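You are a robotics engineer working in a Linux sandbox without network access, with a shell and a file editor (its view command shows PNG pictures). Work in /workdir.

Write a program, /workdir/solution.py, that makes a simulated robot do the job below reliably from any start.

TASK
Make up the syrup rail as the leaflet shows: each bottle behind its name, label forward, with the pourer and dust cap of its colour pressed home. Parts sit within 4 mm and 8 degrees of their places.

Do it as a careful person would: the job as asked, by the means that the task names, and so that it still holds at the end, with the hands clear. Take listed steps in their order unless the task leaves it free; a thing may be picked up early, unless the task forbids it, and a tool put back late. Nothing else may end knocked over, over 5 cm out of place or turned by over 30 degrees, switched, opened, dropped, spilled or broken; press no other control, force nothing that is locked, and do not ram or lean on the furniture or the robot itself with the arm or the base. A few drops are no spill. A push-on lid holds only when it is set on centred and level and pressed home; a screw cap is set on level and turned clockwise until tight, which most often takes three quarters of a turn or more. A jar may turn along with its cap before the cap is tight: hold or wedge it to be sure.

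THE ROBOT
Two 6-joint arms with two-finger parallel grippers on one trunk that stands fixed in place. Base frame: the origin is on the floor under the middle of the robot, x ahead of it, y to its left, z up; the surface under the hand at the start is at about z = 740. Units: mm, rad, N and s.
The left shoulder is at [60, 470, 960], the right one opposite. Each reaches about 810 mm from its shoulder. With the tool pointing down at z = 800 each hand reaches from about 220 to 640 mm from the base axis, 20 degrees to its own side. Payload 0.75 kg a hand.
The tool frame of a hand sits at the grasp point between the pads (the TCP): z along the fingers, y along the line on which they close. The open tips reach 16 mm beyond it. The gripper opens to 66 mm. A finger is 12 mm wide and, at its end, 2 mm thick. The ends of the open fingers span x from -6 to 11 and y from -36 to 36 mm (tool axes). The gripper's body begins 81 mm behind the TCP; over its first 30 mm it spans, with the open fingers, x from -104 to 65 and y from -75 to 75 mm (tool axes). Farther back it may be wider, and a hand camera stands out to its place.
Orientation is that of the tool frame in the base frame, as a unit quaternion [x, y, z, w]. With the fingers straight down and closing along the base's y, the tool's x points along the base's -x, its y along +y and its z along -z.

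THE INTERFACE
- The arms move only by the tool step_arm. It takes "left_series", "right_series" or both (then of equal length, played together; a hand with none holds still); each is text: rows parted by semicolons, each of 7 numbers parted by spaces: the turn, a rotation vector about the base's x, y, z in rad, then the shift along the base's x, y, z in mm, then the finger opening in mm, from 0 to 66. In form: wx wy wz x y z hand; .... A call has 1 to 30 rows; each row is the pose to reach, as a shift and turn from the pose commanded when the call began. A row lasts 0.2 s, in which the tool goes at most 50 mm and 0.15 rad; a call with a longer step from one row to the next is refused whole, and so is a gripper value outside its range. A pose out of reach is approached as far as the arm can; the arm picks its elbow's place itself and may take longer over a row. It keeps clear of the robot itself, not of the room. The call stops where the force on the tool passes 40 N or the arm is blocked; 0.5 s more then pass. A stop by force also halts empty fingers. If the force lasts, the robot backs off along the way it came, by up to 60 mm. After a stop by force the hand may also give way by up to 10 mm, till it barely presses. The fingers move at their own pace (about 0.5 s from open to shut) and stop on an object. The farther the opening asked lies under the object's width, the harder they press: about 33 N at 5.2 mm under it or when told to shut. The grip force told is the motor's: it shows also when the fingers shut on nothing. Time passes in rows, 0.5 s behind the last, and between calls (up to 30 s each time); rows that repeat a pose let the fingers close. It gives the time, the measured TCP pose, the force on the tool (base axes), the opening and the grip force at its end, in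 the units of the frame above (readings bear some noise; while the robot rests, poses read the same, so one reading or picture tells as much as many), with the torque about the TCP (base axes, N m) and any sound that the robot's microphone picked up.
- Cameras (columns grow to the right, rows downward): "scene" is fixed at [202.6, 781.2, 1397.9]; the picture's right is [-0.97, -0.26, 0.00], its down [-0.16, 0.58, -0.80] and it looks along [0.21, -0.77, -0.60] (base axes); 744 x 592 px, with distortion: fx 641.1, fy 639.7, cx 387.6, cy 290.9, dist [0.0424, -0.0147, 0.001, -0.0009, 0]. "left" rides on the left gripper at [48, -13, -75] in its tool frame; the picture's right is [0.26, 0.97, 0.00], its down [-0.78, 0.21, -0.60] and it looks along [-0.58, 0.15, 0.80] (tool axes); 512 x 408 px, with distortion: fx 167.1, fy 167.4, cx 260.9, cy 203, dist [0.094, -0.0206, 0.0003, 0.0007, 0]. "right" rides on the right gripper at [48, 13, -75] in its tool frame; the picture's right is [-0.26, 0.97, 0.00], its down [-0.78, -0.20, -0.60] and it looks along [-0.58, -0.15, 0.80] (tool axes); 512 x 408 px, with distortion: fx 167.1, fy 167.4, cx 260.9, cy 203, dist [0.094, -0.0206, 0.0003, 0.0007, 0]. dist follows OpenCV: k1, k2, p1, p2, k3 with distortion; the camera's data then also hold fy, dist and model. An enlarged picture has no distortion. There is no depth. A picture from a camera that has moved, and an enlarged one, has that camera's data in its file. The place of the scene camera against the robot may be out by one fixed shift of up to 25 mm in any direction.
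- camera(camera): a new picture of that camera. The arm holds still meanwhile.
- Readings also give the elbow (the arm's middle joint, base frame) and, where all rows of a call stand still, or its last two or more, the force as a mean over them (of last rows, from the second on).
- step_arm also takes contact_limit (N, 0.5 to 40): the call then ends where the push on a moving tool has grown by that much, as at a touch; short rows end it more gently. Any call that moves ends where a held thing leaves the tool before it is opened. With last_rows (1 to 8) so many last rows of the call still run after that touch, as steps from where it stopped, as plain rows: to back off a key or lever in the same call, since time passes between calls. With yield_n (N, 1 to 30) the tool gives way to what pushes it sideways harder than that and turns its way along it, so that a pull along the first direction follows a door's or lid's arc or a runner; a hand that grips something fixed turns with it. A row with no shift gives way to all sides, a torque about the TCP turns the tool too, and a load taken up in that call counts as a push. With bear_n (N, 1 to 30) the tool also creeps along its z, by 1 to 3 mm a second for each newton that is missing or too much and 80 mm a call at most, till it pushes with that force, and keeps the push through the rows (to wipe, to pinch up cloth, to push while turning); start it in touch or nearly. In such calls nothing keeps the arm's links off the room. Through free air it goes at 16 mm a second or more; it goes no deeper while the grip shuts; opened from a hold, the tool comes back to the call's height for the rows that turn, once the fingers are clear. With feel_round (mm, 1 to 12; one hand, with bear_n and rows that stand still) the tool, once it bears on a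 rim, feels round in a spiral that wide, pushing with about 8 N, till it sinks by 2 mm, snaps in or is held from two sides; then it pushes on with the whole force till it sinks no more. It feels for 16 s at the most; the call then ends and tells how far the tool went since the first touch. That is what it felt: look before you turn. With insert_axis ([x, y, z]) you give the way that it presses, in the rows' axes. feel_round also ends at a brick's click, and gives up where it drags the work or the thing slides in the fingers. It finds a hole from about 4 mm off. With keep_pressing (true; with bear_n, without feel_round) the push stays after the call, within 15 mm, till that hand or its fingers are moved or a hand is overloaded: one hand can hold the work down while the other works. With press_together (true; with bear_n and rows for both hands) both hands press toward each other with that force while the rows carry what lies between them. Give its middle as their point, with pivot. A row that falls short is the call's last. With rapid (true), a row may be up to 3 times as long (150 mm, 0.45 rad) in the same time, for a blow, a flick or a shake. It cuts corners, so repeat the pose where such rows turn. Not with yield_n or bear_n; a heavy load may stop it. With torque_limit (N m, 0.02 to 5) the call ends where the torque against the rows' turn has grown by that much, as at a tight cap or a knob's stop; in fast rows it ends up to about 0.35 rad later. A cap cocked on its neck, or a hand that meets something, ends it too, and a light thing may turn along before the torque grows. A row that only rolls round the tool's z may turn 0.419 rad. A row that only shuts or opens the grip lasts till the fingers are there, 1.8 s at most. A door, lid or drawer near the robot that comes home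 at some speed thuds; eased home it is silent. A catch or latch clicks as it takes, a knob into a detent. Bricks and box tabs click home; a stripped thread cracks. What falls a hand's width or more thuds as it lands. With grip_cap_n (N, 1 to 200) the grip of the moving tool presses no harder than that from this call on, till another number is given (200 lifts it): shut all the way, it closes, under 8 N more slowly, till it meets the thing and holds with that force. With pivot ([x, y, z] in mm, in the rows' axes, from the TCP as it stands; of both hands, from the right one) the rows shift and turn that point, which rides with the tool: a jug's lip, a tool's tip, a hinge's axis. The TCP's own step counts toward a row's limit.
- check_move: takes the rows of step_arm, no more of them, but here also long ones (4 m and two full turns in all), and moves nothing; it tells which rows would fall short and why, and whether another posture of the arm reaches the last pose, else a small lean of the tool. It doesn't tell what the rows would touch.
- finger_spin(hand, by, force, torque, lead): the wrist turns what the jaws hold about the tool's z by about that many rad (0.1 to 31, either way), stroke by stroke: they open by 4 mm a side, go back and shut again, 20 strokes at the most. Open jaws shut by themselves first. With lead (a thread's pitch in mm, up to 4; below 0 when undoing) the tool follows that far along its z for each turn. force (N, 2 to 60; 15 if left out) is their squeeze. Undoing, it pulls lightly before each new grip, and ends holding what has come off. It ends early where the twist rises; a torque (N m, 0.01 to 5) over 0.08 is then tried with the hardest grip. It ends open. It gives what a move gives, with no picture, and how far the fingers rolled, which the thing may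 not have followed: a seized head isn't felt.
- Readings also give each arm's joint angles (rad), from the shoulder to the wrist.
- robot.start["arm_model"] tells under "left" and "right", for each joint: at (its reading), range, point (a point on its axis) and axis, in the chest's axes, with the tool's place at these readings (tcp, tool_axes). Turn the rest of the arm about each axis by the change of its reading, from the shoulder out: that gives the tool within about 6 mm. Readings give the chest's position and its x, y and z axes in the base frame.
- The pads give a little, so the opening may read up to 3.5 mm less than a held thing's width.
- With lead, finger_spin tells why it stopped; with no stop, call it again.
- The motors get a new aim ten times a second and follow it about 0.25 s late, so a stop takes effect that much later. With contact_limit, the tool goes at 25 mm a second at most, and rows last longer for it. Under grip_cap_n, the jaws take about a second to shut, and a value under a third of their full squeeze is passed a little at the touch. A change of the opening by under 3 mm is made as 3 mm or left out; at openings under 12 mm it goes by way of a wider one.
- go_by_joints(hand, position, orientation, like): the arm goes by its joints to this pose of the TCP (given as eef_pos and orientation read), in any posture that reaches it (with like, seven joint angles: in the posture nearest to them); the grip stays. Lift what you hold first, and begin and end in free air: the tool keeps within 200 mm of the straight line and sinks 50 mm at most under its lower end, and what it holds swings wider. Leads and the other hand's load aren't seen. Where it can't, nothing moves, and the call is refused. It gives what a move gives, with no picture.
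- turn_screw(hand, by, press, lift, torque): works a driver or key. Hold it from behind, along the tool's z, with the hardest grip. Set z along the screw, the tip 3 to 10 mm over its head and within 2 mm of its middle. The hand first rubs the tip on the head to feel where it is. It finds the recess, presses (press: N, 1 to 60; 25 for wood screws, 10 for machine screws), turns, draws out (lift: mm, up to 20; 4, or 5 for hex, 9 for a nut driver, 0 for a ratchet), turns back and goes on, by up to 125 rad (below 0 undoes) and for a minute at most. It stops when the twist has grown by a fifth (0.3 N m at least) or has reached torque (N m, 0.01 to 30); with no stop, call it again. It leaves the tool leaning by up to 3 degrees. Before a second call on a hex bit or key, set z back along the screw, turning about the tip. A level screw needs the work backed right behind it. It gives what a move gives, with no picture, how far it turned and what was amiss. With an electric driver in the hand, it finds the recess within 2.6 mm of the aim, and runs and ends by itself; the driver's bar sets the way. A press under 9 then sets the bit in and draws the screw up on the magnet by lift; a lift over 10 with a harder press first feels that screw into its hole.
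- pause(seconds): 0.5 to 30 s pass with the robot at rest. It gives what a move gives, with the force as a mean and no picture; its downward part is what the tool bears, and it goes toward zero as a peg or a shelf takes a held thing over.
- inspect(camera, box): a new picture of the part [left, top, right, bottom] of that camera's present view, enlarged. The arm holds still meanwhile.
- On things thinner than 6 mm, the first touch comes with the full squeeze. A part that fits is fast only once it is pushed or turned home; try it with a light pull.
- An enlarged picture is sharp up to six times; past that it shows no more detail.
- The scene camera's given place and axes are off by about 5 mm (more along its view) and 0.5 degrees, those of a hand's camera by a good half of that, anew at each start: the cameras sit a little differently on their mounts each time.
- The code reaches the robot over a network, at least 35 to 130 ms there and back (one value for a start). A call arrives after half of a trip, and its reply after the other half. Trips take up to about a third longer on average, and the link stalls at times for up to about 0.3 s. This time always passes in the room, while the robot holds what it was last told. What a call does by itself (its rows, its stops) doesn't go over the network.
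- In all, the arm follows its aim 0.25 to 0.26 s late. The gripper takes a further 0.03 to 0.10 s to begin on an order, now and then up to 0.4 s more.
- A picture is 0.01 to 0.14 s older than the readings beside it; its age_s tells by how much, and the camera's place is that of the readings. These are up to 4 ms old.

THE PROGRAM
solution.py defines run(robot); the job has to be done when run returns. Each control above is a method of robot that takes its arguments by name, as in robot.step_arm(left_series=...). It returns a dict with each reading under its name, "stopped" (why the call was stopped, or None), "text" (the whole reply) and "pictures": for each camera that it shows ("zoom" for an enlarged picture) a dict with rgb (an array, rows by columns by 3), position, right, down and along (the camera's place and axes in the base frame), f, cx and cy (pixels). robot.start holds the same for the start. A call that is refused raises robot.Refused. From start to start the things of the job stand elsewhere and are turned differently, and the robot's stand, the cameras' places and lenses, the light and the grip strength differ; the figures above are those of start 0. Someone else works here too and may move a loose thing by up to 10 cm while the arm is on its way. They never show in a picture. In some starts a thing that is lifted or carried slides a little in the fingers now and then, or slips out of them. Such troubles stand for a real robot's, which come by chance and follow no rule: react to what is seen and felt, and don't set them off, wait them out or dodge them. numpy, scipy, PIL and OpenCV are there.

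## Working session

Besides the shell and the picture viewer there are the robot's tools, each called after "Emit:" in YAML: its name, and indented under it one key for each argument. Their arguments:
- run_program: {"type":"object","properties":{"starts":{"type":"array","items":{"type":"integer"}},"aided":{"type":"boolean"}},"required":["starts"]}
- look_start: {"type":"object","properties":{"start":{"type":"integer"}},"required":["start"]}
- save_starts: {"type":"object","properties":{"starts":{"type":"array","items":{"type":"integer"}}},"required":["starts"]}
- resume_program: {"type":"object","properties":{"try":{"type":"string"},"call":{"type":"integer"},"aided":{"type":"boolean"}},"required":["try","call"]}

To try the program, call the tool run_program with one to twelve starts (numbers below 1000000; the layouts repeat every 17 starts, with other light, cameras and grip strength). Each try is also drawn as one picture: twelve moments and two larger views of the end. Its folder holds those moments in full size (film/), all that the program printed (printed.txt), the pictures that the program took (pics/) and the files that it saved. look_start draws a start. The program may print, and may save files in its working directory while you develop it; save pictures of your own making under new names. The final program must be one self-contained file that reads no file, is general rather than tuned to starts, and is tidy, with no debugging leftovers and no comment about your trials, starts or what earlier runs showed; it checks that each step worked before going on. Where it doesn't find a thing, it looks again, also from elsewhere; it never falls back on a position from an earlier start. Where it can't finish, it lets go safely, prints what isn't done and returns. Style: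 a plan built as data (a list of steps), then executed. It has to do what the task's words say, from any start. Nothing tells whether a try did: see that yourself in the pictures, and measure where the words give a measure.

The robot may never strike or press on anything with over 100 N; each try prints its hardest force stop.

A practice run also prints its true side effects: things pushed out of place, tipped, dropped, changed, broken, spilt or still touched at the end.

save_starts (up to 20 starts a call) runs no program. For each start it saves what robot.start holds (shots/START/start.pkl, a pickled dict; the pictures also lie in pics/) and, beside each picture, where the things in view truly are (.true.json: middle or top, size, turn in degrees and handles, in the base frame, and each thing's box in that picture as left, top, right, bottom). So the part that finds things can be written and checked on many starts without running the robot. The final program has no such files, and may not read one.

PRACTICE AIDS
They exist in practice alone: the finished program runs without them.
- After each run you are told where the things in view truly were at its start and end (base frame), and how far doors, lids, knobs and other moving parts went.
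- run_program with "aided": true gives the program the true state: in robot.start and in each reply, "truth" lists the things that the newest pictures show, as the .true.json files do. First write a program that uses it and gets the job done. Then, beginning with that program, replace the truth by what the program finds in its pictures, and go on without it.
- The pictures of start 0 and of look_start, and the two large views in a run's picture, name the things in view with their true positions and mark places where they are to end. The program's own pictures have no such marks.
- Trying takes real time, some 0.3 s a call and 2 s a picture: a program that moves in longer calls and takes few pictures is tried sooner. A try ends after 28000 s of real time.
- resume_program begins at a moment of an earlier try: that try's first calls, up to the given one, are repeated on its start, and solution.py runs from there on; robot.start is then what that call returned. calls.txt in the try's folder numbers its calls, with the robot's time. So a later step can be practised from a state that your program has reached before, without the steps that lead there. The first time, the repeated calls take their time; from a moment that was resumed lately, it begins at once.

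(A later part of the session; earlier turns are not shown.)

Emit:
run_program:
  starts: [22,18,19,21,26,27,28,31]
  aided: true

```text
start 22: the program ran to its end; ended at 852 s after 477 calls; force stops 0; side effects: none; picture: runs/026_start22/film.png
truly, at the start (base frame, mm): bottle rail middle [486.0, 63.0, 756.0], turned -93.0 degrees; mint bottle middle [476.0, -306.0, 810.0], turned 14.0 degrees; honey bottle middle [588.0, 360.0, 810.0], turned -153.0 degrees; berry bottle middle [653.0, -214.0, 810.0], turned -146.0 degrees; violet bottle middle [396.0, 436.0, 810.0], turned -63.0 degrees; orgeat bottle middle [509.0, 308.0, 810.0], turned -96.0 degrees; green pourer middle [377.0, -76.0, 779.0], turned -90.0 degrees; green dust cap middle [411.0, 342.0, 748.0], turned -172.0 degrees; yellow pourer middle [378.0, 74.0, 779.0], turned -90.0 degrees; yellow dust cap middle [477.0, 394.0, 748.0], turned 28.0 degrees; red pourer middle [377.0, -126.0, 779.0], turned -90.0 degrees; red dust cap middle [348.0, 150.0, 756.0], turned -91.0 degrees; purple pourer middle [378.0, 24.0, 779.0], turned -90.0 degrees; purple dust cap middle [339.0, 288.0, 756.0], turned -118.0 degrees; blue pourer middle [378.0, -26.0, 779.0], turned -90.0 degrees; blue dust cap middle [406.0, 248.0, 748.0], turned -58.0 degrees
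truly, at the end (base frame, mm): bottle rail middle [486.0, 63.0, 756.0], turned -93.0 degrees; mint bottle middle [494.0, 211.0, 820.0], turned -92.0 degrees; honey bottle middle [490.0, 136.0, 820.0], turned -93.0 degrees; berry bottle middle [486.0, 63.0, 820.0], turned -94.0 degrees; violet bottle middle [482.0, -11.0, 820.0], turned -94.0 degrees; orgeat bottle middle [479.0, -85.0, 820.0], turned -93.0 degrees; green dust cap middle [411.0, 342.0, 748.0], turned -172.0 degrees; yellow pourer middle [431.0, 79.0, 753.0], turned -8.0 degrees; yellow dust cap middle [477.0, 394.0, 748.0], turned 28.0 degrees; red pourer middle [486.0, 63.0, 904.0], turned -65.0 degrees; red dust cap middle [348.0, 150.0, 756.0], turned -91.0 degrees; purple pourer middle [482.0, -11.0, 904.0], turned -77.0 degrees; purple dust cap middle [339.0, 288.0, 756.0], turned -118.0 degrees; blue pourer middle [479.0, -85.0, 904.0], turned -123.0 degrees; blue dust cap middle [406.0, 248.0, 748.0], turned -58.0 degrees; ring arm middle [381.0, -770.0, 753.0], turned -170.0 degrees
Done: find the rail and measure the arms
Trouble: dropped.
Done: stand each bottle behind its name
Trouble: dropped.
Trouble: a pourer could not be found or seated.
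Trouble: a pourer could not be found or seated.
Trouble: a pourer could not be found or seated.
Trouble: a pourer could not be found or seated.
Trouble: a pourer could not be found or seated.
Trouble: a pourer could not be found or seated.
Trouble: a pourer could not be found or seated.
Trouble: a pourer could not be found or seated.
Trouble: a pourer could not be found or seated.
Trouble: a pourer could not be found or seated.
Trouble: a pourer could not be found or seated.
Trouble: a pourer could not be found or seated.
Trouble: a pourer could not be found or seated.
Trouble: a pourer could not be found or seated.
Trouble: a pourer could not be found or seated.
Not done: press the pourers into the bottles; press the dust caps onto the pourers; look the rail over
Not in place: green dust cap, yellow pourer, yellow dust cap, red dust cap, purple dust cap, blue dust cap

start 18: the program ran to its end; ended at 1120 s after 595 calls; force stops 0; side effects: none; picture: runs/026_start18/film.png
truly, at the start (base frame, mm): bottle rail middle [572.0, -42.0, 756.0], turned -76.0 degrees; mint bottle middle [664.0, -423.0, 810.0], turned -43.0 degrees; honey bottle middle [693.0, 209.0, 810.0], turned -144.0 degrees; berry bottle middle [529.0, -310.0, 810.0], turned -130.0 degrees; violet bottle middle [582.0, 288.0, 810.0], turned -111.0 degrees; orgeat bottle middle [575.0, 205.0, 810.0], turned -91.0 degrees; green pourer middle [407.0, -295.0, 779.0], turned -90.0 degrees; green dust cap middle [517.0, 198.0, 756.0], turned -67.0 degrees; yellow pourer middle [404.0, -69.0, 753.0], turned -132.0 degrees; yellow dust cap middle [470.0, 307.0, 756.0], turned -63.0 degrees; red pourer middle [407.0, -345.0, 779.0], turned -90.0 degrees; red dust cap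 middle [380.0, 12.0, 748.0], turned -156.0 degrees; purple pourer middle [406.0, -195.0, 779.0], turned -90.0 degrees; purple dust cap middle [446.0, 239.0, 756.0], turned -89.0 degrees; blue pourer middle [407.0, -245.0, 779.0], turned -90.0 degrees; blue dust cap middle [436.0, 110.0, 756.0], turned -111.0 degrees
truly, at the end (base frame, mm): bottle rail middle [572.0, -42.0, 756.0], turned -76.0 degrees; mint bottle middle [536.0, 101.0, 820.0], turned -76.0 degrees; honey bottle middle [553.0, 30.0, 820.0], turned -75.0 degrees; berry bottle middle [572.0, -42.0, 820.0], turned -72.0 degrees; violet bottle middle [591.0, -113.0, 820.0], turned -77.0 degrees; orgeat bottle middle [609.0, -185.0, 820.0], turned -75.0 degrees; green pourer middle [536.0, 101.0, 904.0], turned 44.0 degrees; green dust cap middle [480.0, 198.0, 748.0], turned -90.0 degrees; yellow pourer middle [553.0, 30.0, 904.0], turned -151.0 degrees; yellow dust cap middle [470.0, 307.0, 756.0], turned -63.0 degrees; red pourer middle [605.0, 86.0, 753.0], turned -179.0 degrees; red dust cap middle [380.0, 12.0, 748.0], turned -156.0 degrees; purple pourer middle [591.0, -113.0, 904.0], turned 29.0 degrees; purple dust cap middle [446.0, 239.0, 756.0], turned -89.0 degrees; blue pourer middle [609.0, -185.0, 904.0], turned 30.0 degrees; blue dust cap middle [436.0, 110.0, 756.0], turned -111.0 degrees
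Done: find the rail and measure the arms
Trouble: dropped.
Trouble: this is not where it was: green dust cap.
Trouble: the mint bottle is not where it was.
Trouble: the orgeat bottle is not where it was.
Done: stand each bottle behind its name
Trouble: dropped.
Trouble: a pourer could not be found or seated.
Trouble: a pourer could not be found or seated.
Trouble: a pourer could not be found or seated.
Trouble: a pourer could not be found or seated.
Trouble: a pourer could not be found or seated.
Trouble: a pourer could not be found or seated.
Trouble: a pourer could not be found or seated.
Trouble: a pourer could not be found or seated.
Trouble: a pourer could not be found or seated.
Trouble: a pourer could not be found or seated.
Trouble: a pourer could not be found or seated.
Trouble: a pourer could not be found or seated.
Trouble: a pourer could not be found or seated.
Trouble: a pourer could not be found or seated.
Trouble: a pourer could not be found or seated.
Not done: press the pourers into the bottles; press the dust caps onto the pourers; look the rail over
Not in place: green dust cap, yellow dust cap, red pourer, red dust cap, purple dust cap, blue dust cap

start 19: the program ran to its end; ended at 589 s after 290 calls; force stops 0; side effects: rail orgeat on the floor; picture: runs/026_start19/film.png
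truly, at the start (base frame, mm): bottle rail middle [538.0, -28.0, 756.0], turned -85.0 degrees; mint bottle middle [454.0, -420.0, 810.0], turned -11.0 degrees; honey bottle middle [595.0, 218.0, 810.0], turned -39.0 degrees; berry bottle middle [672.0, -300.0, 810.0], turned -125.0 degrees; violet bottle middle [433.0, 332.0, 810.0], turned -90.0 degrees; orgeat bottle middle [501.0, 254.0, 810.0], turned -4.0 degrees; green pourer middle [389.0, -234.0, 779.0], turned -95.0 degrees; green dust cap middle [449.0, 80.0, 756.0], turned -93.0 degrees; yellow pourer middle [402.0, -85.0, 779.0], turned -95.0 degrees; yellow dust cap middle [407.0, 279.0, 756.0], turned -83.0 degrees; red pourer middle [384.0, -284.0, 779.0], turned -95.0 degrees; red dust cap middle [429.0, -3.0, 756.0], turned -89.0 degrees; purple pourer middle [398.0, -135.0, 779.0], turned -95.0 degrees; purple dust cap middle [428.0, 210.0, 748.0], turned -111.0 degrees; blue pourer middle [393.0, -185.0, 779.0], turned -95.0 degrees; blue dust cap middle [438.0, 137.0, 756.0], turned -124.0 degrees
truly, at the end (base frame, mm): bottle rail middle [538.0, -28.0, 756.0], turned -85.0 degrees; mint bottle middle [454.0, -420.0, 810.0], turned -11.0 degrees; honey bottle middle [595.0, 218.0, 810.0], turned -39.0 degrees; berry bottle middle [672.0, -300.0, 810.0], turned -125.0 degrees; violet bottle middle [433.0, 332.0, 810.0], turned -90.0 degrees; green pourer middle [389.0, -234.0, 779.0], turned -95.0 degrees; green dust cap middle [449.0, 80.0, 756.0], turned -93.0 degrees; yellow pourer middle [402.0, -85.0, 779.0], turned -95.0 degrees; yellow dust cap middle [407.0, 279.0, 756.0], turned -83.0 degrees; red pourer middle [384.0, -284.0, 779.0], turned -95.0 degrees; red dust cap middle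 [429.0, -3.0, 756.0], turned -89.0 degrees; purple pourer middle [398.0, -135.0, 779.0], turned -95.0 degrees; purple dust cap middle [428.0, 210.0, 748.0], turned -111.0 degrees; blue pourer middle [393.0, -185.0, 779.0], turned -95.0 degrees; blue dust cap middle [438.0, 137.0, 756.0], turned -124.0 degrees
Done: find the rail and measure the arms
Trouble: the straight way is out of reach.
Trouble: a bottle could not be found or seated.
Trouble: a bottle could not be found or seated.
Trouble: a bottle could not be found or seated.
Trouble: a bottle could not be found or seated.
Trouble: a bottle could not be found or seated.
Trouble: a bottle could not be found or seated.
Trouble: a bottle could not be found or seated.
Trouble: a bottle could not be found or seated.
Trouble: a bottle could not be found or seated.
Trouble: a bottle could not be found or seated.
Trouble: a bottle could not be found or seated.
Trouble: a bottle could not be found or seated.
Trouble: a bottle could not be found or seated.
Trouble: a bottle could not be found or seated.
Trouble: a bottle could not be found or seated.
Not done: stand each bottle behind its name; press the pourers into the bottles; press the dust caps onto the pourers; look the rail over
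Not in place: mint bottle, green pourer, green dust cap, honey bottle, yellow pourer, yellow dust cap, berry bottle, red pourer, red dust cap, violet bottle, purple pourer, purple dust cap, orgeat bottle, blue pourer, blue dust cap

start 21: the program ran to its end; ended at 1298 s after 691 calls; force stops 0; side effects: none; picture: runs/026_start21/film.png
truly, at the start (base frame, mm): bottle rail middle [504.0, -25.0, 756.0], turned -104.0 degrees; mint bottle middle [469.0, -435.0, 810.0], turned -133.0 degrees; honey bottle middle [679.0, 207.0, 810.0], turned -129.0 degrees; berry bottle middle [525.0, -338.0, 810.0], turned -104.0 degrees; violet bottle middle [618.0, 321.0, 810.0], turned -53.0 degrees; orgeat bottle middle [458.0, 254.0, 810.0], turned 122.0 degrees; green pourer middle [373.0, -270.0, 779.0], turned -93.0 degrees; green dust cap middle [327.0, 123.0, 756.0], turned -66.0 degrees; yellow pourer middle [380.0, -120.0, 779.0], turned -93.0 degrees; yellow dust cap middle [395.0, 260.0, 756.0], turned -119.0 degrees; red pourer middle [370.0, -320.0, 779.0], turned -93.0 degrees; red dust cap middle [380.0, 20.0, 748.0], turned -115.0 degrees; purple pourer middle [378.0, -170.0, 779.0], turned -93.0 degrees; purple dust cap middle [392.0, 181.0, 756.0], turned -84.0 degrees; blue pourer middle [375.0, -220.0, 779.0], turned -93.0 degrees; blue dust cap middle [387.0, 113.0, 756.0], turned -108.0 degrees
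truly, at the end (base frame, mm): bottle rail middle [505.0, -25.0, 756.0], turned -104.0 degrees; mint bottle middle [541.0, 119.0, 820.0], turned -104.0 degrees; honey bottle middle [523.0, 45.0, 820.0], turned -108.0 degrees; berry bottle middle [504.0, -26.0, 820.0], turned -107.0 degrees; violet bottle middle [487.0, -98.0, 820.0], turned -103.0 degrees; orgeat bottle middle [468.0, -168.0, 820.0], turned -103.0 degrees; green pourer middle [541.0, 119.0, 904.0], turned -177.0 degrees; yellow pourer middle [523.0, 45.0, 904.0], turned -59.0 degrees; red pourer middle [504.0, -26.0, 904.0], turned 44.0 degrees; purple pourer middle [405.0, -166.0, 774.0], turned -92.0 degrees; blue pourer middle [468.0, -168.0, 904.0], turned -134.0 degrees; rubber seal middle [405.0, 765.0, 755.0], turned -90.0 degrees; pourer block middle [371.0, -217.0, 749.0], turned -93.0 degrees
Done: find the rail and measure the arms
Trouble: dropped.
Done: stand each bottle behind its name
Trouble: dropped.
Trouble: a pourer could not be found or seated.
Trouble: a pourer could not be found or seated.
Trouble: a pourer could not be found or seated.
Trouble: a pourer could not be found or seated.
Trouble: a pourer could not be found or seated.
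Trouble: a pourer could not be found or seated.
Trouble: a pourer could not be found or seated.
Trouble: a pourer could not be found or seated.
Trouble: a pourer could not be found or seated.
Trouble: a pourer could not be found or seated.
Trouble: a pourer could not be found or seated.
Trouble: a pourer could not be found or seated.
Trouble: a pourer could not be found or seated.
Trouble: a pourer could not be found or seated.
Trouble: a pourer could not be found or seated.
Not done: press the pourers into the bottles; press the dust caps onto the pourers; look the rail over
Not in place: green dust cap, yellow dust cap, red dust cap, purple pourer, purple dust cap, blue dust cap

start 26: the program ran to its end; ended at 1615 s after 882 calls; force stops 1, the hardest at 40 N; side effects: none; picture: runs/026_start26/film.png
truly, at the start (base frame, mm): bottle rail middle [591.0, -103.0, 756.0], turned -94.0 degrees; mint bottle middle [579.0, -443.0, 810.0], turned 143.0 degrees; honey bottle middle [582.0, 164.0, 810.0], turned -38.0 degrees; berry bottle middle [656.0, -352.0, 810.0], turned -130.0 degrees; violet bottle middle [569.0, 256.0, 810.0], turned 77.0 degrees; orgeat bottle middle [494.0, 80.0, 810.0], turned 171.0 degrees; green pourer middle [445.0, -261.0, 779.0], turned -108.0 degrees; green dust cap middle [459.0, 1.0, 748.0], turned -59.0 degrees; yellow pourer middle [491.0, -118.0, 779.0], turned -108.0 degrees; yellow dust cap middle [457.0, 265.0, 756.0], turned -74.0 degrees; red pourer middle [429.0, -308.0, 779.0], turned -108.0 degrees; red dust cap middle [405.0, -48.0, 748.0], turned -174.0 degrees; purple pourer middle [475.0, -166.0, 779.0], turned -108.0 degrees; purple dust cap middle [401.0, 190.0, 756.0], turned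 -102.0 degrees; blue pourer middle [460.0, -213.0, 779.0], turned -108.0 degrees; blue dust cap middle [451.0, -46.0, 756.0], turned -79.0 degrees
truly, at the end (base frame, mm): bottle rail middle [591.0, -103.0, 756.0], turned -94.0 degrees; mint bottle middle [601.0, 44.0, 820.0], turned -93.0 degrees; honey bottle middle [596.0, -29.0, 820.0], turned -95.0 degrees; berry bottle middle [592.0, -102.0, 820.0], turned -94.0 degrees; violet bottle middle [586.0, -177.0, 820.0], turned -93.0 degrees; orgeat bottle middle [582.0, -250.0, 820.0], turned -94.0 degrees; green pourer middle [601.0, 44.0, 904.0], turned -37.0 degrees; green dust cap middle [459.0, 1.0, 748.0], turned -59.0 degrees; yellow pourer middle [596.0, -29.0, 904.0], turned -90.0 degrees; yellow dust cap middle [457.0, 265.0, 756.0], turned -74.0 degrees; red pourer middle [592.0, -102.0, 904.0], turned 130.0 degrees; red dust cap middle [405.0, -48.0, 748.0], turned -174.0 degrees; purple pourer middle [674.0, -46.0, 753.0], turned -34.0 degrees; purple dust cap middle [401.0, 190.0, 756.0], turned -102.0 degrees; blue pourer middle [582.0, -250.0, 904.0], turned -138.0 degrees; blue dust cap middle [451.0, -46.0, 756.0], turned -79.0 degrees
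Done: find the rail and measure the arms
Trouble: dropped.
Done: stand each bottle behind its name
Trouble: the purple pourer is not where it was.
Trouble: dropped.
Trouble: the purple pourer is not where it was.
Trouble: the purple pourer is not where it was.
Trouble: the purple pourer is not where it was.
Trouble: the right arm stopped: stopped in row 4 (right hand): the held thing left the tool; the commanded pose is now the measured one.
Trouble: a pourer could not be found or seated.
Trouble: a pourer could not be found or seated.
Trouble: a pourer could not be found or seated.
Trouble: a pourer could not be found or seated.
Trouble: a pourer could not be found or seated.
Trouble: a pourer could not be found or seated.
Trouble: a pourer could not be found or seated.
Trouble: a pourer could not be found or seated.
Trouble: a pourer could not be found or seated.
Trouble: a pourer could not be found or seated.
Not done: press the pourers into the bottles; press the dust caps onto the pourers; look the rail over
Not in place: green dust cap, yellow dust cap, red dust cap, purple pourer, purple dust cap, blue dust cap

start 27: the program ran to its end; ended at 1362 s after 724 calls; force stops 0; side effects: rail violet pourer on the floor; picture: runs/026_start27/film.png
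truly, at the start (base frame, mm): bottle rail middle [470.0, -75.0, 756.0], turned -105.0 degrees; mint bottle middle [399.0, -478.0, 810.0], turned -61.0 degrees; honey bottle middle [544.0, 194.0, 810.0], turned 76.0 degrees; berry bottle middle [516.0, -370.0, 810.0], turned 97.0 degrees; violet bottle middle [390.0, 274.0, 810.0], turned -35.0 degrees; orgeat bottle middle [410.0, 181.0, 810.0], turned -87.0 degrees; green pourer middle [330.0, -339.0, 779.0], turned -83.0 degrees; green dust cap middle [275.0, 103.0, 756.0], turned -64.0 degrees; yellow pourer middle [317.0, -103.0, 753.0], turned 149.0 degrees; yellow dust cap middle [344.0, 110.0, 756.0], turned -85.0 degrees; red pourer middle [336.0, -388.0, 779.0], turned -83.0 degrees; red dust cap middle [273.0, -29.0, 756.0], turned -65.0 degrees; purple pourer middle [318.0, -240.0, 779.0], turned -83.0 degrees; purple dust cap middle [271.0, 167.0, 756.0], turned -99.0 degrees; blue pourer middle [324.0, -289.0, 779.0], turned -83.0 degrees; blue dust cap middle [322.0, -33.0, 756.0], turned -88.0 degrees
truly, at the end (base frame, mm): bottle rail middle [470.0, -75.0, 756.0], turned -105.0 degrees; mint bottle middle [508.0, 69.0, 820.0], turned -104.0 degrees; honey bottle middle [490.0, -3.0, 820.0], turned -103.0 degrees; berry bottle middle [471.0, -74.0, 820.0], turned -105.0 degrees; violet bottle middle [452.0, -146.0, 820.0], turned -106.0 degrees; orgeat bottle middle [434.0, -219.0, 820.0], turned -105.0 degrees; green pourer middle [508.0, 69.0, 904.0], turned -149.0 degrees; green dust cap middle [275.0, 103.0, 756.0], turned -64.0 degrees; yellow pourer middle [490.0, -3.0, 904.0], turned -179.0 degrees; yellow dust cap middle [344.0, 110.0, 756.0], turned -85.0 degrees; red pourer middle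 [471.0, -74.0, 904.0], turned 46.0 degrees; red dust cap middle [273.0, -29.0, 756.0], turned -65.0 degrees; purple dust cap middle [271.0, 167.0, 756.0], turned -99.0 degrees; blue pourer middle [434.0, -219.0, 904.0], turned 31.0 degrees; blue dust cap middle [322.0, -33.0, 756.0], turned -88.0 degrees; pourer block middle [321.0, -291.0, 749.0], turned -83.0 degrees
Done: find the rail and measure the arms
Trouble: dropped.
Done: stand each bottle behind its name
Trouble: dropped.
Trouble: a pourer could not be found or seated.
Trouble: a pourer could not be found or seated.
Trouble: a pourer could not be found or seated.
Trouble: a pourer could not be found or seated.
Trouble: a pourer could not be found or seated.
Trouble: a pourer could not be found or seated.
Trouble: a pourer could not be found or seated.
Trouble: a pourer could not be found or seated.
Trouble: a pourer could not be found or seated.
Trouble: a pourer could not be found or seated.
Trouble: a pourer could not be found or seated.
Trouble: a pourer could not be found or seated.
Trouble: a pourer could not be found or seated.
Trouble: a pourer could not be found or seated.
Trouble: a pourer could not be found or seated.
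Not done: press the pourers into the bottles; press the dust caps onto the pourers; look the rail over
Not in place: green dust cap, yellow dust cap, red dust cap, purple pourer, purple dust cap, blue dust cap

start 28: the program ran to its end; ended at 1340 s after 731 calls; force stops 0; side effects: none; picture: runs/026_start28/film.png
truly, at the start (base frame, mm): bottle rail middle [479.0, -95.0, 756.0], turned -95.0 degrees; mint bottle middle [475.0, -383.0, 810.0], turned 49.0 degrees; honey bottle middle [602.0, 166.0, 810.0], turned -97.0 degrees; berry bottle middle [596.0, -293.0, 810.0], turned -107.0 degrees; violet bottle middle [499.0, 282.0, 810.0], turned -86.0 degrees; orgeat bottle middle [484.0, 183.0, 810.0], turned -105.0 degrees; green pourer middle [373.0, -287.0, 779.0], turned -90.0 degrees; green dust cap middle [334.0, 116.0, 748.0], turned 82.0 degrees; yellow pourer middle [373.0, -137.0, 779.0], turned -90.0 degrees; yellow dust cap middle [374.0, 110.0, 756.0], turned -108.0 degrees; red pourer middle [373.0, -337.0, 779.0], turned -90.0 degrees; red dust cap middle [385.0, -37.0, 748.0], turned 61.0 degrees; purple pourer middle [373.0, -187.0, 779.0], turned -90.0 degrees; purple dust cap middle [380.0, 178.0, 756.0], turned -93.0 degrees; blue pourer middle [373.0, -237.0, 779.0], turned -90.0 degrees; blue dust cap middle [336.0, -57.0, 756.0], turned -79.0 degrees
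truly, at the end (base frame, mm): bottle rail middle [479.0, -95.0, 756.0], turned -95.0 degrees; mint bottle middle [492.0, 53.0, 820.0], turned -96.0 degrees; honey bottle middle [486.0, -22.0, 820.0], turned -91.0 degrees; berry bottle middle [479.0, -95.0, 820.0], turned -96.0 degrees; violet bottle middle [474.0, -168.0, 820.0], turned -96.0 degrees; orgeat bottle middle [468.0, -241.0, 820.0], turned -95.0 degrees; green pourer middle [492.0, 53.0, 904.0], turned -17.0 degrees; green dust cap middle [334.0, 116.0, 748.0], turned 82.0 degrees; yellow pourer middle [486.0, -22.0, 904.0], turned 14.0 degrees; yellow dust cap middle [374.0, 110.0, 756.0], turned -108.0 degrees; red pourer middle [380.0, -320.0, 778.0], turned -77.0 degrees; red dust cap middle [385.0, -37.0, 748.0], turned 61.0 degrees; purple pourer middle [474.0, -168.0, 904.0], turned -78.0 degrees; purple dust cap middle [380.0, 178.0, 756.0], turned -93.0 degrees; blue pourer middle [468.0, -241.0, 904.0], turned -140.0 degrees; blue dust cap middle [336.0, -57.0, 756.0], turned -79.0 degrees
Done: find the rail and measure the arms
Trouble: the left arm stopped: stopped in row 5 (left hand): the held thing left the tool; the commanded pose is now the measured one.
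Trouble: the straight way is out of reach.
Done: stand each bottle behind its name
Trouble: dropped.
Trouble: a pourer could not be found or seated.
Trouble: a pourer could not be found or seated.
Trouble: a pourer could not be found or seated.
Trouble: a pourer could not be found or seated.
Trouble: a pourer could not be found or seated.
Trouble: a pourer could not be found or seated.
Trouble: a pourer could not be found or seated.
Trouble: a pourer could not be found or seated.
Trouble: a pourer could not be found or seated.
Trouble: a pourer could not be found or seated.
Trouble: a pourer could not be found or seated.
Trouble: a pourer could not be found or seated.
Trouble: a pourer could not be found or seated.
Trouble: a pourer could not be found or seated.
Trouble: a pourer could not be found or seated.
Not done: press the pourers into the bottles; press the dust caps onto the pourers; look the rail over
Not in place: green dust cap, yellow dust cap, red pourer, red dust cap, purple dust cap, blue dust cap

start 31: the program ran to its end; ended at 2149 s after 1120 calls; force stops 0; side effects: none; picture: runs/026_start31/film.png
truly, at the start (base frame, mm): bottle rail middle [543.0, -104.0, 756.0], turned -87.0 degrees; mint bottle middle [448.0, -452.0, 810.0], turned -42.0 degrees; honey bottle middle [551.0, 155.0, 810.0], turned 58.0 degrees; berry bottle middle [629.0, -355.0, 810.0], turned -126.0 degrees; violet bottle middle [454.0, 314.0, 810.0], turned -60.0 degrees; orgeat bottle middle [429.0, 113.0, 810.0], turned 162.0 degrees; green pourer middle [424.0, -303.0, 779.0], turned -95.0 degrees; green dust cap middle [325.0, -27.0, 756.0], turned -88.0 degrees; yellow pourer middle [436.0, -154.0, 779.0], turned -95.0 degrees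; yellow dust cap middle [446.0, 200.0, 756.0], turned -124.0 degrees; red pourer middle [420.0, -353.0, 779.0], turned -95.0 degrees; red dust cap middle [364.0, -84.0, 756.0], turned -107.0 degrees; purple pourer middle [432.0, -204.0, 779.0], turned -95.0 degrees; purple dust cap middle [424.0, 37.0, 748.0], turned 53.0 degrees; blue pourer middle [428.0, -253.0, 779.0], turned -95.0 degrees; blue dust cap middle [450.0, -58.0, 756.0], turned -80.0 degrees
truly, at the end (base frame, mm): bottle rail middle [543.0, -104.0, 756.0], turned -88.0 degrees; mint bottle middle [536.0, 45.0, 820.0], turned -87.0 degrees; honey bottle middle [540.0, -29.0, 820.0], turned -90.0 degrees; berry bottle middle [543.0, -104.0, 820.0], turned -84.0 degrees; violet bottle middle [546.0, -178.0, 820.0], turned -89.0 degrees; orgeat bottle middle [550.0, -252.0, 820.0], turned -88.0 degrees; green pourer middle [536.0, 45.0, 904.0], turned 3.0 degrees; green dust cap middle [325.0, -27.0, 756.0], turned -88.0 degrees; yellow pourer middle [540.0, -29.0, 904.0], turned -13.0 degrees; yellow dust cap middle [446.0, 200.0, 756.0], turned -124.0 degrees; red pourer middle [378.0, -412.0, 757.0], turned 97.0 degrees; red dust cap middle [364.0, -84.0, 756.0], turned -107.0 degrees; purple pourer middle [546.0, -178.0, 904.0], turned -133.0 degrees; purple dust cap middle [424.0, 37.0, 748.0], turned 53.0 degrees; blue pourer middle [550.0, -252.0, 904.0], turned -148.0 degrees; blue dust cap middle [450.0, -58.0, 756.0], turned -80.0 degrees
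Done: find the rail and measure the arms
Trouble: dropped.
Trouble: the berry bottle was missed.
Trouble: the berry bottle was missed.
Done: stand each bottle behind its name
Trouble: dropped.
Trouble: the red pourer is not where it was.
Trouble: the red pourer is not where it was.
Trouble: the red pourer is not where it was.
Trouble: the red pourer is not where it was.
Trouble: the red pourer is not where it was.
Trouble: the red pourer is not where it was.
Trouble: the red pourer is not where it was.
Trouble: the red pourer is not where it was.
Trouble: the red pourer is not where it was.
Trouble: the red pourer is not where it was.
Trouble: the red pourer is not where it was.
Trouble: the red pourer is not where it was.
Trouble: the red pourer is not where it was.
Trouble: a pourer could not be found or seated.
Trouble: a pourer could not be found or seated.
Not done: press the pourers into the bottles; press the dust caps onto the pourers; look the rail over
Not in place: green dust cap, yellow dust cap, red pourer, red dust cap, purple dust cap, blue dust cap
```

```bash
cd /workdir; ls; wc -l src/*.py dev/*.py; cat build.sh; ls runs 2>/dev/null | tail -20; ls tries 2>/dev/null | tail
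```

```text
build.sh
dev
pics
runs
shots
solution.py
src
start0
tmp
   148 src/a_kin.py
   165 src/b_shapes.py
   104 src/b_things.py
   215 src/c_view.py
   211 src/d_arm.py
   198 src/e_plan.py
   182 src/f_find.py
   325 src/g_bench.py
   370 src/h_work.py
    35 src/i_run.py
    53 dev/arm0.py
    28 dev/cam.py
    24 dev/drop.py
    27 dev/e1.py
    17 dev/e2.py
    23 dev/e3.py
    36 dev/e4.py
    31 dev/e5.py
    15 dev/e6.py
    36 dev/e7.py
    14 dev/e8.py
    25 dev/ebase.py
    17 dev/enter.py
    18 dev/fake.py
    13 dev/hist.py
    40 dev/kin.py
    18 dev/lay.py
    69 dev/note.py
     8 dev/pics.py
    16 dev/plantest.py
    34 dev/resurvey.py
     8 dev/snap.py
    24 dev/sor.py
    54 dev/u.py
    19 dev/util.py
    19 dev/verdict.py
     6 dev/view.py
    87 dev/vis0.py
    61 dev/x0.py
    33 dev/x1.py
    17 dev/x2.py
    24 dev/x3.py
    20 dev/x4.py
    13 dev/x5.py
  2900 total
#!/bin/bash
cd /workdir; cat src/[a-z]_*.py "$@" > solution.py; python3 -c "import solution"
024_start8
024_start9
025_start17
025_start18
025_start20
025_start22
025_start23
025_start24
025_start25
025_start29
025_start30
025_start32
026_start18
026_start19
026_start21
026_start22
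026_start26
026_start27
026_start28
026_start31
```

```bash
cd /workdir; cat src/a_kin.py src/b_shapes.py src/b_things.py
```

```text
import contextlib
import itertools

import cv2
import numpy as np
from scipy.optimize import least_squares
from scipy.sparse.csgraph import dijkstra
from scipy.spatial.transform import Rotation

# ---------------------------------------------------------------- geometry

UP = np.array([0.0, 0.0, 1.0])
HANDS = ("left", "right")
SIDE = {"left": -1.0, "right": 1.0}
SHOULDER = {"left": np.array([60.0, 470.0, 960.0]), "right": np.array([60.0, -470.0, 960.0])}
UPPER_ARM, UPPER_BEND, FOREARM, HAND = 305.85, 0.19595, 300.0, 199.9
JOINT_LOW = np.array([-1.5, -1.2, 0.4, -2.92, 0.17, -2.92])
JOINT_HIGH = np.array([1.7, 1.16, 2.7, 2.92, 2.1, 2.92])
FLANGE = np.array([[0.0, 0.0, 1.0], [0.0, 1.0, 0.0], [-1.0, 0.0, 0.0]])


def norm(v):
    return np.linalg.norm(v, axis=-1)


def unit(v):
    v = np.asarray(v, float)
    return v / np.maximum(norm(v), 1e-12)[..., None]


def wrap(angle):
    return (angle + np.pi) % (2 * np.pi) - np.pi


def heading(v):
    return np.arctan2(v[..., 1], v[..., 0])


def level(angle):
    """The level unit vector with this heading."""
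    return np.stack([np.cos(angle), np.sin(angle), np.zeros_like(angle)], -1)


def turn(axis, angle):
    """Rotation matrices about the x, y or z axis (0, 1, 2)."""
    angle = np.asarray(angle, float)
    i, j = (axis + 1) % 3, (axis + 2) % 3
    m = np.zeros(angle.shape + (3, 3))
    m[..., axis, axis] = 1
    m[..., i, i] = m[..., j, j] = np.cos(angle)
    m[..., j, i] = np.sin(angle)
    m[..., i, j] = -m[..., j, i]
    return m


def rot(vector):
    return Rotation.from_rotvec(vector).as_matrix()


def rotvec(matrix):
    return Rotation.from_matrix(matrix).as_rotvec()


def swing(a, b):
    """The shortest rotation that takes direction a to direction b."""
    c = np.cross(a, b)
    return rot(unit(c) * np.arctan2(norm(c), np.dot(a, b)))


def frame(position, axes=np.eye(3)):
    position, axes = np.asarray(position, float), np.asarray(axes, float)
    m = np.zeros(np.broadcast_shapes(position.shape[:-1], axes.shape[:-2]) + (4, 4))
    m[..., :3, :3], m[..., :3, 3], m[..., 3, 3] = axes, position, 1
    return m


def inverse(m):
    axes = np.swapaxes(m[..., :3, :3], -1, -2)
    return frame(-(axes @ m[..., :3, 3:])[..., 0], axes)


def apply(m, points):
    return np.asarray(points, float) @ np.swapaxes(m[..., :3, :3], -1, -2) + (
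        m[..., None, :3, 3] if m.ndim > 2 else m[:3, 3])


def shifted(m, by):
    return frame(m[..., :3, 3] + by, m[..., :3, :3])


def between(a, b, shares):
    """Poses on the straight way from a to b."""
    shares = np.asarray(shares, float)[:, None]
    spin = rotvec(b[:3, :3] @ a[:3, :3].T)
    return frame(a[:3, 3] + shares * (b[:3, 3] - a[:3, 3]), rot(shares * spin) @ a[:3, :3])


def tool_axes(yaw, tilt):
    """Fingers leaning by tilt from straight down toward the heading yaw, closing level."""
    return turn(2, yaw) @ turn(1, np.pi / 2 - np.asarray(tilt)) @ FLANGE


def chain(hand, q):
    """Tool pose, and a point on and the direction of each joint axis."""
    q, s = np.asarray(q, float), SIDE[hand]
    waist = turn(2, s * q[..., 0])
    elbow = SHOULDER[hand] + (waist @ turn(1, q[..., 1] + UPPER_BEND))[..., 2] * UPPER_ARM
    forearm = waist @ turn(1, q[..., 1] + q[..., 2] - np.pi / 2)
    wrist = elbow + forearm[..., 0] * FOREARM
    rolled = forearm @ turn(0, s * q[..., 3])
    flange = rolled @ turn(1, q[..., 4]) @ turn(0, s * q[..., 5])
    base = np.broadcast_to(SHOULDER[hand], elbow.shape)
    points = np.stack([base, base, elbow, wrist, wrist, wrist], -2)
    axes = np.stack([s * waist[..., 2], waist[..., 1], waist[..., 1], s * forearm[..., 0],
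                     rolled[..., 1], s * flange[..., 0]], -2)
    return frame(wrist + flange[..., 0] * HAND, flange @ FLANGE), points, axes


def forward(hand, q):
    return chain(hand, q)[0]


def levers(hand, q, point, direction):
    """Torque at each joint, in N m for each newton along direction at point."""
    _, points, axes = chain(hand, q)
    arms = np.asarray(point)[..., None, :] - points
    return (np.cross(arms, np.asarray(direction)[..., None, :]) * axes).sum(-1) / 1000


def solve(hand, tool):
    """Joint angles for tool poses, with the elbow up and the wrist bent forward; NaN out of reach."""
    s = SIDE[hand]
    d = tool[..., :3, 3] - HAND * tool[..., :3, 2] - SHOULDER[hand]
    span = norm(d)
    with np.errstate(invalid="ignore"):
        lift = np.arccos((UPPER_ARM ** 2 + span ** 2 - FOREARM ** 2) / (2 * UPPER_ARM * span))
        bend = np.arccos((span ** 2 - UPPER_ARM ** 2 - FOREARM ** 2) / (2 * UPPER_ARM * FOREARM))
    q1 = np.arctan2(norm(d[..., :2]), d[..., 2]) - lift - UPPER_BEND
    q2 = bend + UPPER_BEND
    forearm = turn(2, heading(d)) @ turn(1, q1 + q2 - np.pi / 2)
    m = np.swapaxes(forearm, -1, -2) @ tool[..., :3, :3] @ FLANGE.T
    return np.stack([s * heading(d), q1, q2, s * np.arctan2(m[..., 1, 0], -m[..., 2, 0]),
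                     np.arccos(np.clip(m[..., 0, 0], -1, 1)), s * np.arctan2(m[..., 0, 1], m[..., 0, 2])], -1)


def usable(q, spare=0.0):
    """Whether postures keep off the joints' ends, a stretched elbow and a straight wrist."""
    return ((q > JOINT_LOW + spare) & (q < JOINT_HIGH - spare)).all(-1)

# ---------------------------------------------------------------- shapes

TABLE = 740.0
DARK, TINT, SHINY, BRASS, HOLE, GLASS = range(6)


class Outline:
    """Points on the edges of a thing, the way along and out of each edge, and what it bounds."""

    def __init__(self):
        self.rows = [np.zeros((0, 10))]

    def add(self, points, along, out, look):
        points = np.atleast_2d(points)
        columns = [np.broadcast_to(v, points.shape) for v in (points, along, out)]
        self.rows.append(np.column_stack(columns + [np.full(len(points), look)]))

    def line(self, a, b, out, look, step):
        a, b = np.asarray(a, float), np.asarray(b, float)
        n = max(1, int(norm(b - a) / step))
        self.add(a + (np.arange(n)[:, None] + 0.5) / n * (b - a), unit(b - a), out, look)

    def table(self):
        return np.vstack(self.rows)


def ring(n):
    return level((np.arange(n) + 0.5) * 2 * np.pi / n)


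class Turned:
    """A round part: rows of height, radius and the look of the wall up to the next row.

    rods are the cylinders that it fills; bore is the radius of a mouth in its top.
    """

    def __init__(self, rows, step, rods, bore=None):
        self.z, self.r, self.look = np.array(rows, float).T
        self.step, self.length, self.rods, self.bore = step, self.z[-1], rods, bore
        self.normals = unit(np.c_[np.diff(self.z), -np.diff(self.r)])
        self.walls = np.flatnonzero(np.diff(self.z) > 0)
        self.middle = UP * self.length / 2

    def hulls(self, look=None):
        return [np.vstack([ring(16) * self.r[k] + UP * self.z[k] for k in (i, i + 1)])
                for i in self.walls if look in (None, self.look[i])]

    def outline(self, eye):
        edges, z, r = Outline(), self.z, self.r
        for i in self.walls:
            radial, axial = self.normals[i]
            cosine = (r[i] - axial / radial * (eye[2] - z[i])) / max(norm(eye[:2]), 1e-6)
            for side in (-1, 1) if abs(cosine) < 1 else ():
                e = level(heading(eye) + side * np.arccos(cosine))
                edges.line(e * r[i] + UP * z[i], e * r[i + 1] + UP * z[i + 1],
                           e * radial + UP * axial, self.look[i], self.step)
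        for i in range(1, len(z) - 1):
            e = ring(max(1, int(2 * np.pi * r[i] / self.step)))
            points = e * r[i] + UP * z[i]
            a, b = (e * radial + UP * axial for radial, axial in self.normals[i - 1:i + 1])
            turning = ((eye - points) * a).sum(1) * ((eye - points) * b).sum(1) < 0
            edges.add(points[turning], np.cross(UP, e[turning]), unit(a + b)[turning], self.look[i])
        rows = edges.table()
        edges.rows = [rows[~self.hides(eye, rows[:, :3], rows[:, 9])]]
        if self.bore and eye[2] - self.length > 0.3 * norm(eye[:2]):
            e = ring(40)
            for e, radius in ((e, self.bore), (e[e @ eye > r[-2]], r[-2])):
                edges.add(e * radius + UP * self.length, np.cross(UP, e), e, SHINY)
        return edges.table()

    def hides(self, eye, points, looks):
        """Which points lie behind the part, or before a wall of their own look."""
        i, d = self.walls, (points - eye)[:, None]
        slope = np.diff(self.r)[i] / np.diff(self.z)[i]
        dz = np.where(np.abs(d[..., 2]) < 1e-6, 1e-6, d[..., 2])
        ends = np.sort([(self.z[k] - eye[2]) / dz for k in (i, i + 1)], 0)
        low, high = ends[0], np.minimum(ends[1], np.where(looks[:, None] == self.look[i], 9, 1))
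        r0, dr = self.r[i] + slope * (eye[2] - self.z[i]), slope * dz
        bend = (d[..., :2] ** 2).sum(-1) - dr ** 2
        nearest = (r0 * dr - d[..., :2] @ eye[:2]) / np.where(np.abs(bend) < 1e-6, 1e-6, bend)
        t = np.stack([low, high, np.clip(nearest, low, high)])
        depth = (r0 + dr * t - norm(eye[:2] + t[..., None] * d[..., :2])).max(0)
        return ((depth > 0.1) & (low < high)).any(1)


class Holder:
    """A dark bar with a row of five holes along its x; the origin is the middle of its top."""

    def __init__(self, size, pitch, radius, depth, plate=None):
        self.size, self.radius, self.depth, self.plate = np.array(size, float), radius, depth, plate
        self.holes = np.outer(np.arange(-2, 3), [pitch, 0, 0])
        self.middle = -UP * size[2] / 2

    def hulls(self, look=None):
        return [self.middle + self.size * np.array(list(itertools.product((-0.5, 0.5), repeat=3)))]

    def outline(self, eye):
        edges, axes, half = Outline(), np.eye(3), self.size / 2
        for i, j, k in ((0, 1, 2), (1, 2, 0), (2, 0, 1)):
            for a, b in itertools.product((axes[j], -axes[j]), (axes[k], -axes[k])):
                middle = self.middle + (a + b) * half
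                if ((eye - middle) @ a > 0) != ((eye - middle) @ b > 0):
                    out = b if (eye - middle) @ a > 0 else a
                    wider = (a + b) * [1, 1, 0] * (middle[2] < 1 - self.size[2] and bool(self.plate))
                    edges.line(middle + wider - axes[i] * half, middle + wider + axes[i] * half,
                               out, DARK, 4)
        if self.plate and eye[1] < -self.size[1]:
            width, top, bottom = self.plate
            y = -half[1] - 0.3
            edges.line([-width, y, top], [width, y, top], UP, BRASS, 4)
            edges.line([-width, y, bottom], [width, y, bottom], -UP, BRASS, 4)
        e = ring(int(1.4 * self.radius))
        for hole in self.holes:
            edges.add(hole + e * self.radius, np.cross(UP, e), e, HOLE)
        return edges.table()


class Fingers:
    """Both fingers at one opening, in the tool's frame."""

    middle = np.zeros(3)

    def __init__(self, gap):
        self.gap = gap

    def sides(self, points):
        return [(np.array(points, float) + [0, self.gap / 2, 0]) * [1, s, 1] for s in (-1, 1)]

    def hulls(self, look=None):
        cuts = [[(x, y, z) for x in xs for y in ys] for z, xs, ys in (
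            (16.2, (-2.7, 7.7), (-0.2, 2.2)), (-20, (-16, 14.5), (3.4, 19.2)), (-52, (-31, 28), (6.6, 30)),
            (-84, (-31, 20), (0, 36)))]
        return [hull for a, b in zip(cuts, cuts[1:]) for hull in self.sides(a + b)]

    def outline(self, eye):
        edges = Outline()
        for a, b, c, d, e in self.sides([(7.45, 0, 16), (-2.45, 0, 16), (-15.65, 3.65, -20),
                                         (7.45, 2, 16), (14.2, 18.85, -20)]):
            edges.line(a, b, UP, DARK, 0.5)
            edges.line(b, c, [-1, 0, 0], DARK, 1.2)
            edges.line(d, e, [0, np.sign(e[1]), 0], DARK, 1.2)
        return edges.table()


class Leaflet:
    """A leaning board; the origin is the middle of its foot, and z runs up its face."""

    size = np.array([420.0, 6.0, 306.0])
    middle = np.array([0.0, 3.0, 153.0])
    lean = frame(0 * UP, turn(0, -0.54))
    hulls = Holder.hulls


RAIL = Holder((380, 76, 32), 74, 25.5, 22, plate=(182, -6, -25.8))
BLOCK = Holder((250, 48, 18), 50, 9, 13)
LEAFLET = Leaflet()
BOTTLE = Turned([(z, r, GLASS) for z, r in ((0, 0), (0, 22.8), (3, 25), (90, 25), (101, 21.9), (110, 15.9), (117, 12),
                                            (133.5, 12), (133.5, 13.2), (140, 13.2), (140, 0))],
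                2.0, [(0, 104, 25), (104, 140, 13.5)], bore=8.9)
POURER = Turned([(0, 0, DARK), (0, 6, DARK), (5, 7.5, DARK), (6.5, 8.4, DARK), (20, 8.4, TINT), (20, 13.35, TINT),
                 (31.2, 13.35, TINT), (34, 5, SHINY), (34, 4.5, SHINY), (50, 4.5, SHINY), (68, 3, SHINY),
                 (68, 0, SHINY)], 0.8, [(0, 20, 9), (20, 34, 13.5), (34, 68, 4.5)])
CAP = Turned([(0, 0, TINT), (0, 9, TINT), (3, 9, TINT), (3.8, 7.8, TINT), (29, 7, TINT),
              (32, 5.07, TINT), (32, 0, TINT)], 0.8, [(0, 32, 8.5)])

# ---------------------------------------------------------------- things

SYRUPS = {"green": "mint", "yellow": "honey", "red": "berry", "purple": "violet", "blue": "orgeat"}
LABEL_SPAN = np.radians(70)


class Grip:
    """Where on a part's axis the pads close, how far the hand leans from that axis, and how near its tips."""

    def __init__(self, height, pitch, deep, width, cost):
        self.height, self.pitch, self.width, self.cost = height, pitch, width, cost
        self.opening = min(width + 16, 66)
        self.tool = frame(UP * height, tool_axes(0.0, pitch)) @ frame([-1 - deep / 8, 0, -deep])


class Kind:
    """A sort of part: the height and tilt at which it lies, its weight, its grips, and more for when it has fallen."""

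    def __init__(self, name, shape, lies, weight, grips, fallen=()):
        self.name, self.shape, self.lies, self.weight = name, shape, lies, weight
        self.grips, self.fallen = ([Grip(*grip) for grip in rows] for rows in (grips, fallen))

    def standing(self, spot):
        return Place(frame(np.r_[spot[:2], TABLE]))

    def lying(self, spot, yaw):
        height, tilt = self.lies
        return Place(frame(np.r_[spot[:2], TABLE + height], turn(2, yaw) @ turn(1, tilt)) @ frame(-self.shape.middle))


BOTTLES = Kind("bottle", BOTTLE, (25, np.pi / 2), 2.5,
               [(135, pitch, 0, 26.4, cost) for pitch, cost in ((0.5, 0), (0.3, 0.2), (0.75, 0.9), (0, 1.0), (-0.5, 2))],
               [(80, pitch, 4, 50, 1) for pitch in (0.6, 0.85, 1.1, 1.35, 1.57, -0.85, -1.1)]
               + [(60, pitch, 6, 50, 2) for pitch in (1.85, 2.1, 2.35, 2.6, -1.4, -1.75, -2.05, -2.3, -2.55)])
POURERS = Kind("pourer", POURER, (13.4, np.pi / 2), 0.1,
               [(29, pitch, 8, 26.7, cost) for pitch, cost in (
                   (0.5, 0), (0.25, 0.2), (0, 0.5), (0.75, 0.1), (0.95, 0.3), (1.2, 0.6), (1.57, 1.2),
                   (-0.4, 2.5), (-0.95, 2.5), (-1.25, 2), (-1.57, 2))])
CAPS = Kind("dust cap", CAP, (8.2, 1.62), 0.03,
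            [(16, pitch, 8, 15, cost) for pitch, cost in ((0.5, 0), (0.25, 0.1), (0, 0.4), (0.75, 0.1), (-0.4, 2.5))]
            + [(16, pitch, 11.5, 15, cost) for pitch, cost in (
                (0.9, 0.6), (1.05, 0.6), (1.3, 0.8), (1.57, 1.2), (-0.95, 2.5), (-1.25, 2), (-1.57, 2))])


class Thing:
    """Something on the table. It is found when its pose is known, and sure as long as it is seen there."""

    colour = None

    def __init__(self, name, shape, pose=None):
        self.name, self.shape, self.pose = name, shape, pose
        self.sure, self.searches = False, 0

    @property
    def middle(self):
        return apply(self.pose, self.shape.middle)

    def envelope(self, rim):
        points = apply(self.pose, np.vstack(self.shape.hulls()))
        return points + unit(points - self.middle) * rim


class Place:
    """Where a part can rest: on the table, or in a base, in whose frame its pose then is.

    The part goes in by sink, and what lies under its own height sunk is hidden there.
    """

    def __init__(self, local, base=None, sink=0.0, sunk=-1.0):
        self.local, self.base, self.sink, self.sunk = local, base, sink, sunk

    @property
    def pose(self):
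        return self.local if self.base is None else self.on(self.base.pose)

    def on(self, base_pose):
        """The upright pose under the mouth of a base that stands so."""
        pose = base_pose @ self.local
        return frame(apply(pose, UP * self.sink) - UP * self.sink, turn(2, heading(pose[:3, 0])))


class Part(Thing):
    """A bottle, pourer or cap. A bottle's x points at the middle of its label, to within doubt."""

    def __init__(self, kind, colour, home):
        super().__init__(f"{SYRUPS[colour] if kind is BOTTLES else colour} {kind.name}", kind.shape)
        self.kind, self.colour, self.home = kind, colour, home
        self.place, self.doubt, self.tries = None, np.pi, 0
        self.seated = self.snapped = False

    @property
    def upright(self):
        return self.pose[2, 2] > 0.9

    @property
    def twist(self):
        """By how much it is turned from its home."""
        return wrap(heading(self.pose[:3, 0]) - heading(self.home.pose[:3, 0]))

    def rest(self, place, pose):
        self.place = self.home if place.local is self.home.local else place
        self.pose, self.sure = pose, True
        self.seated &= self.place is self.home
```

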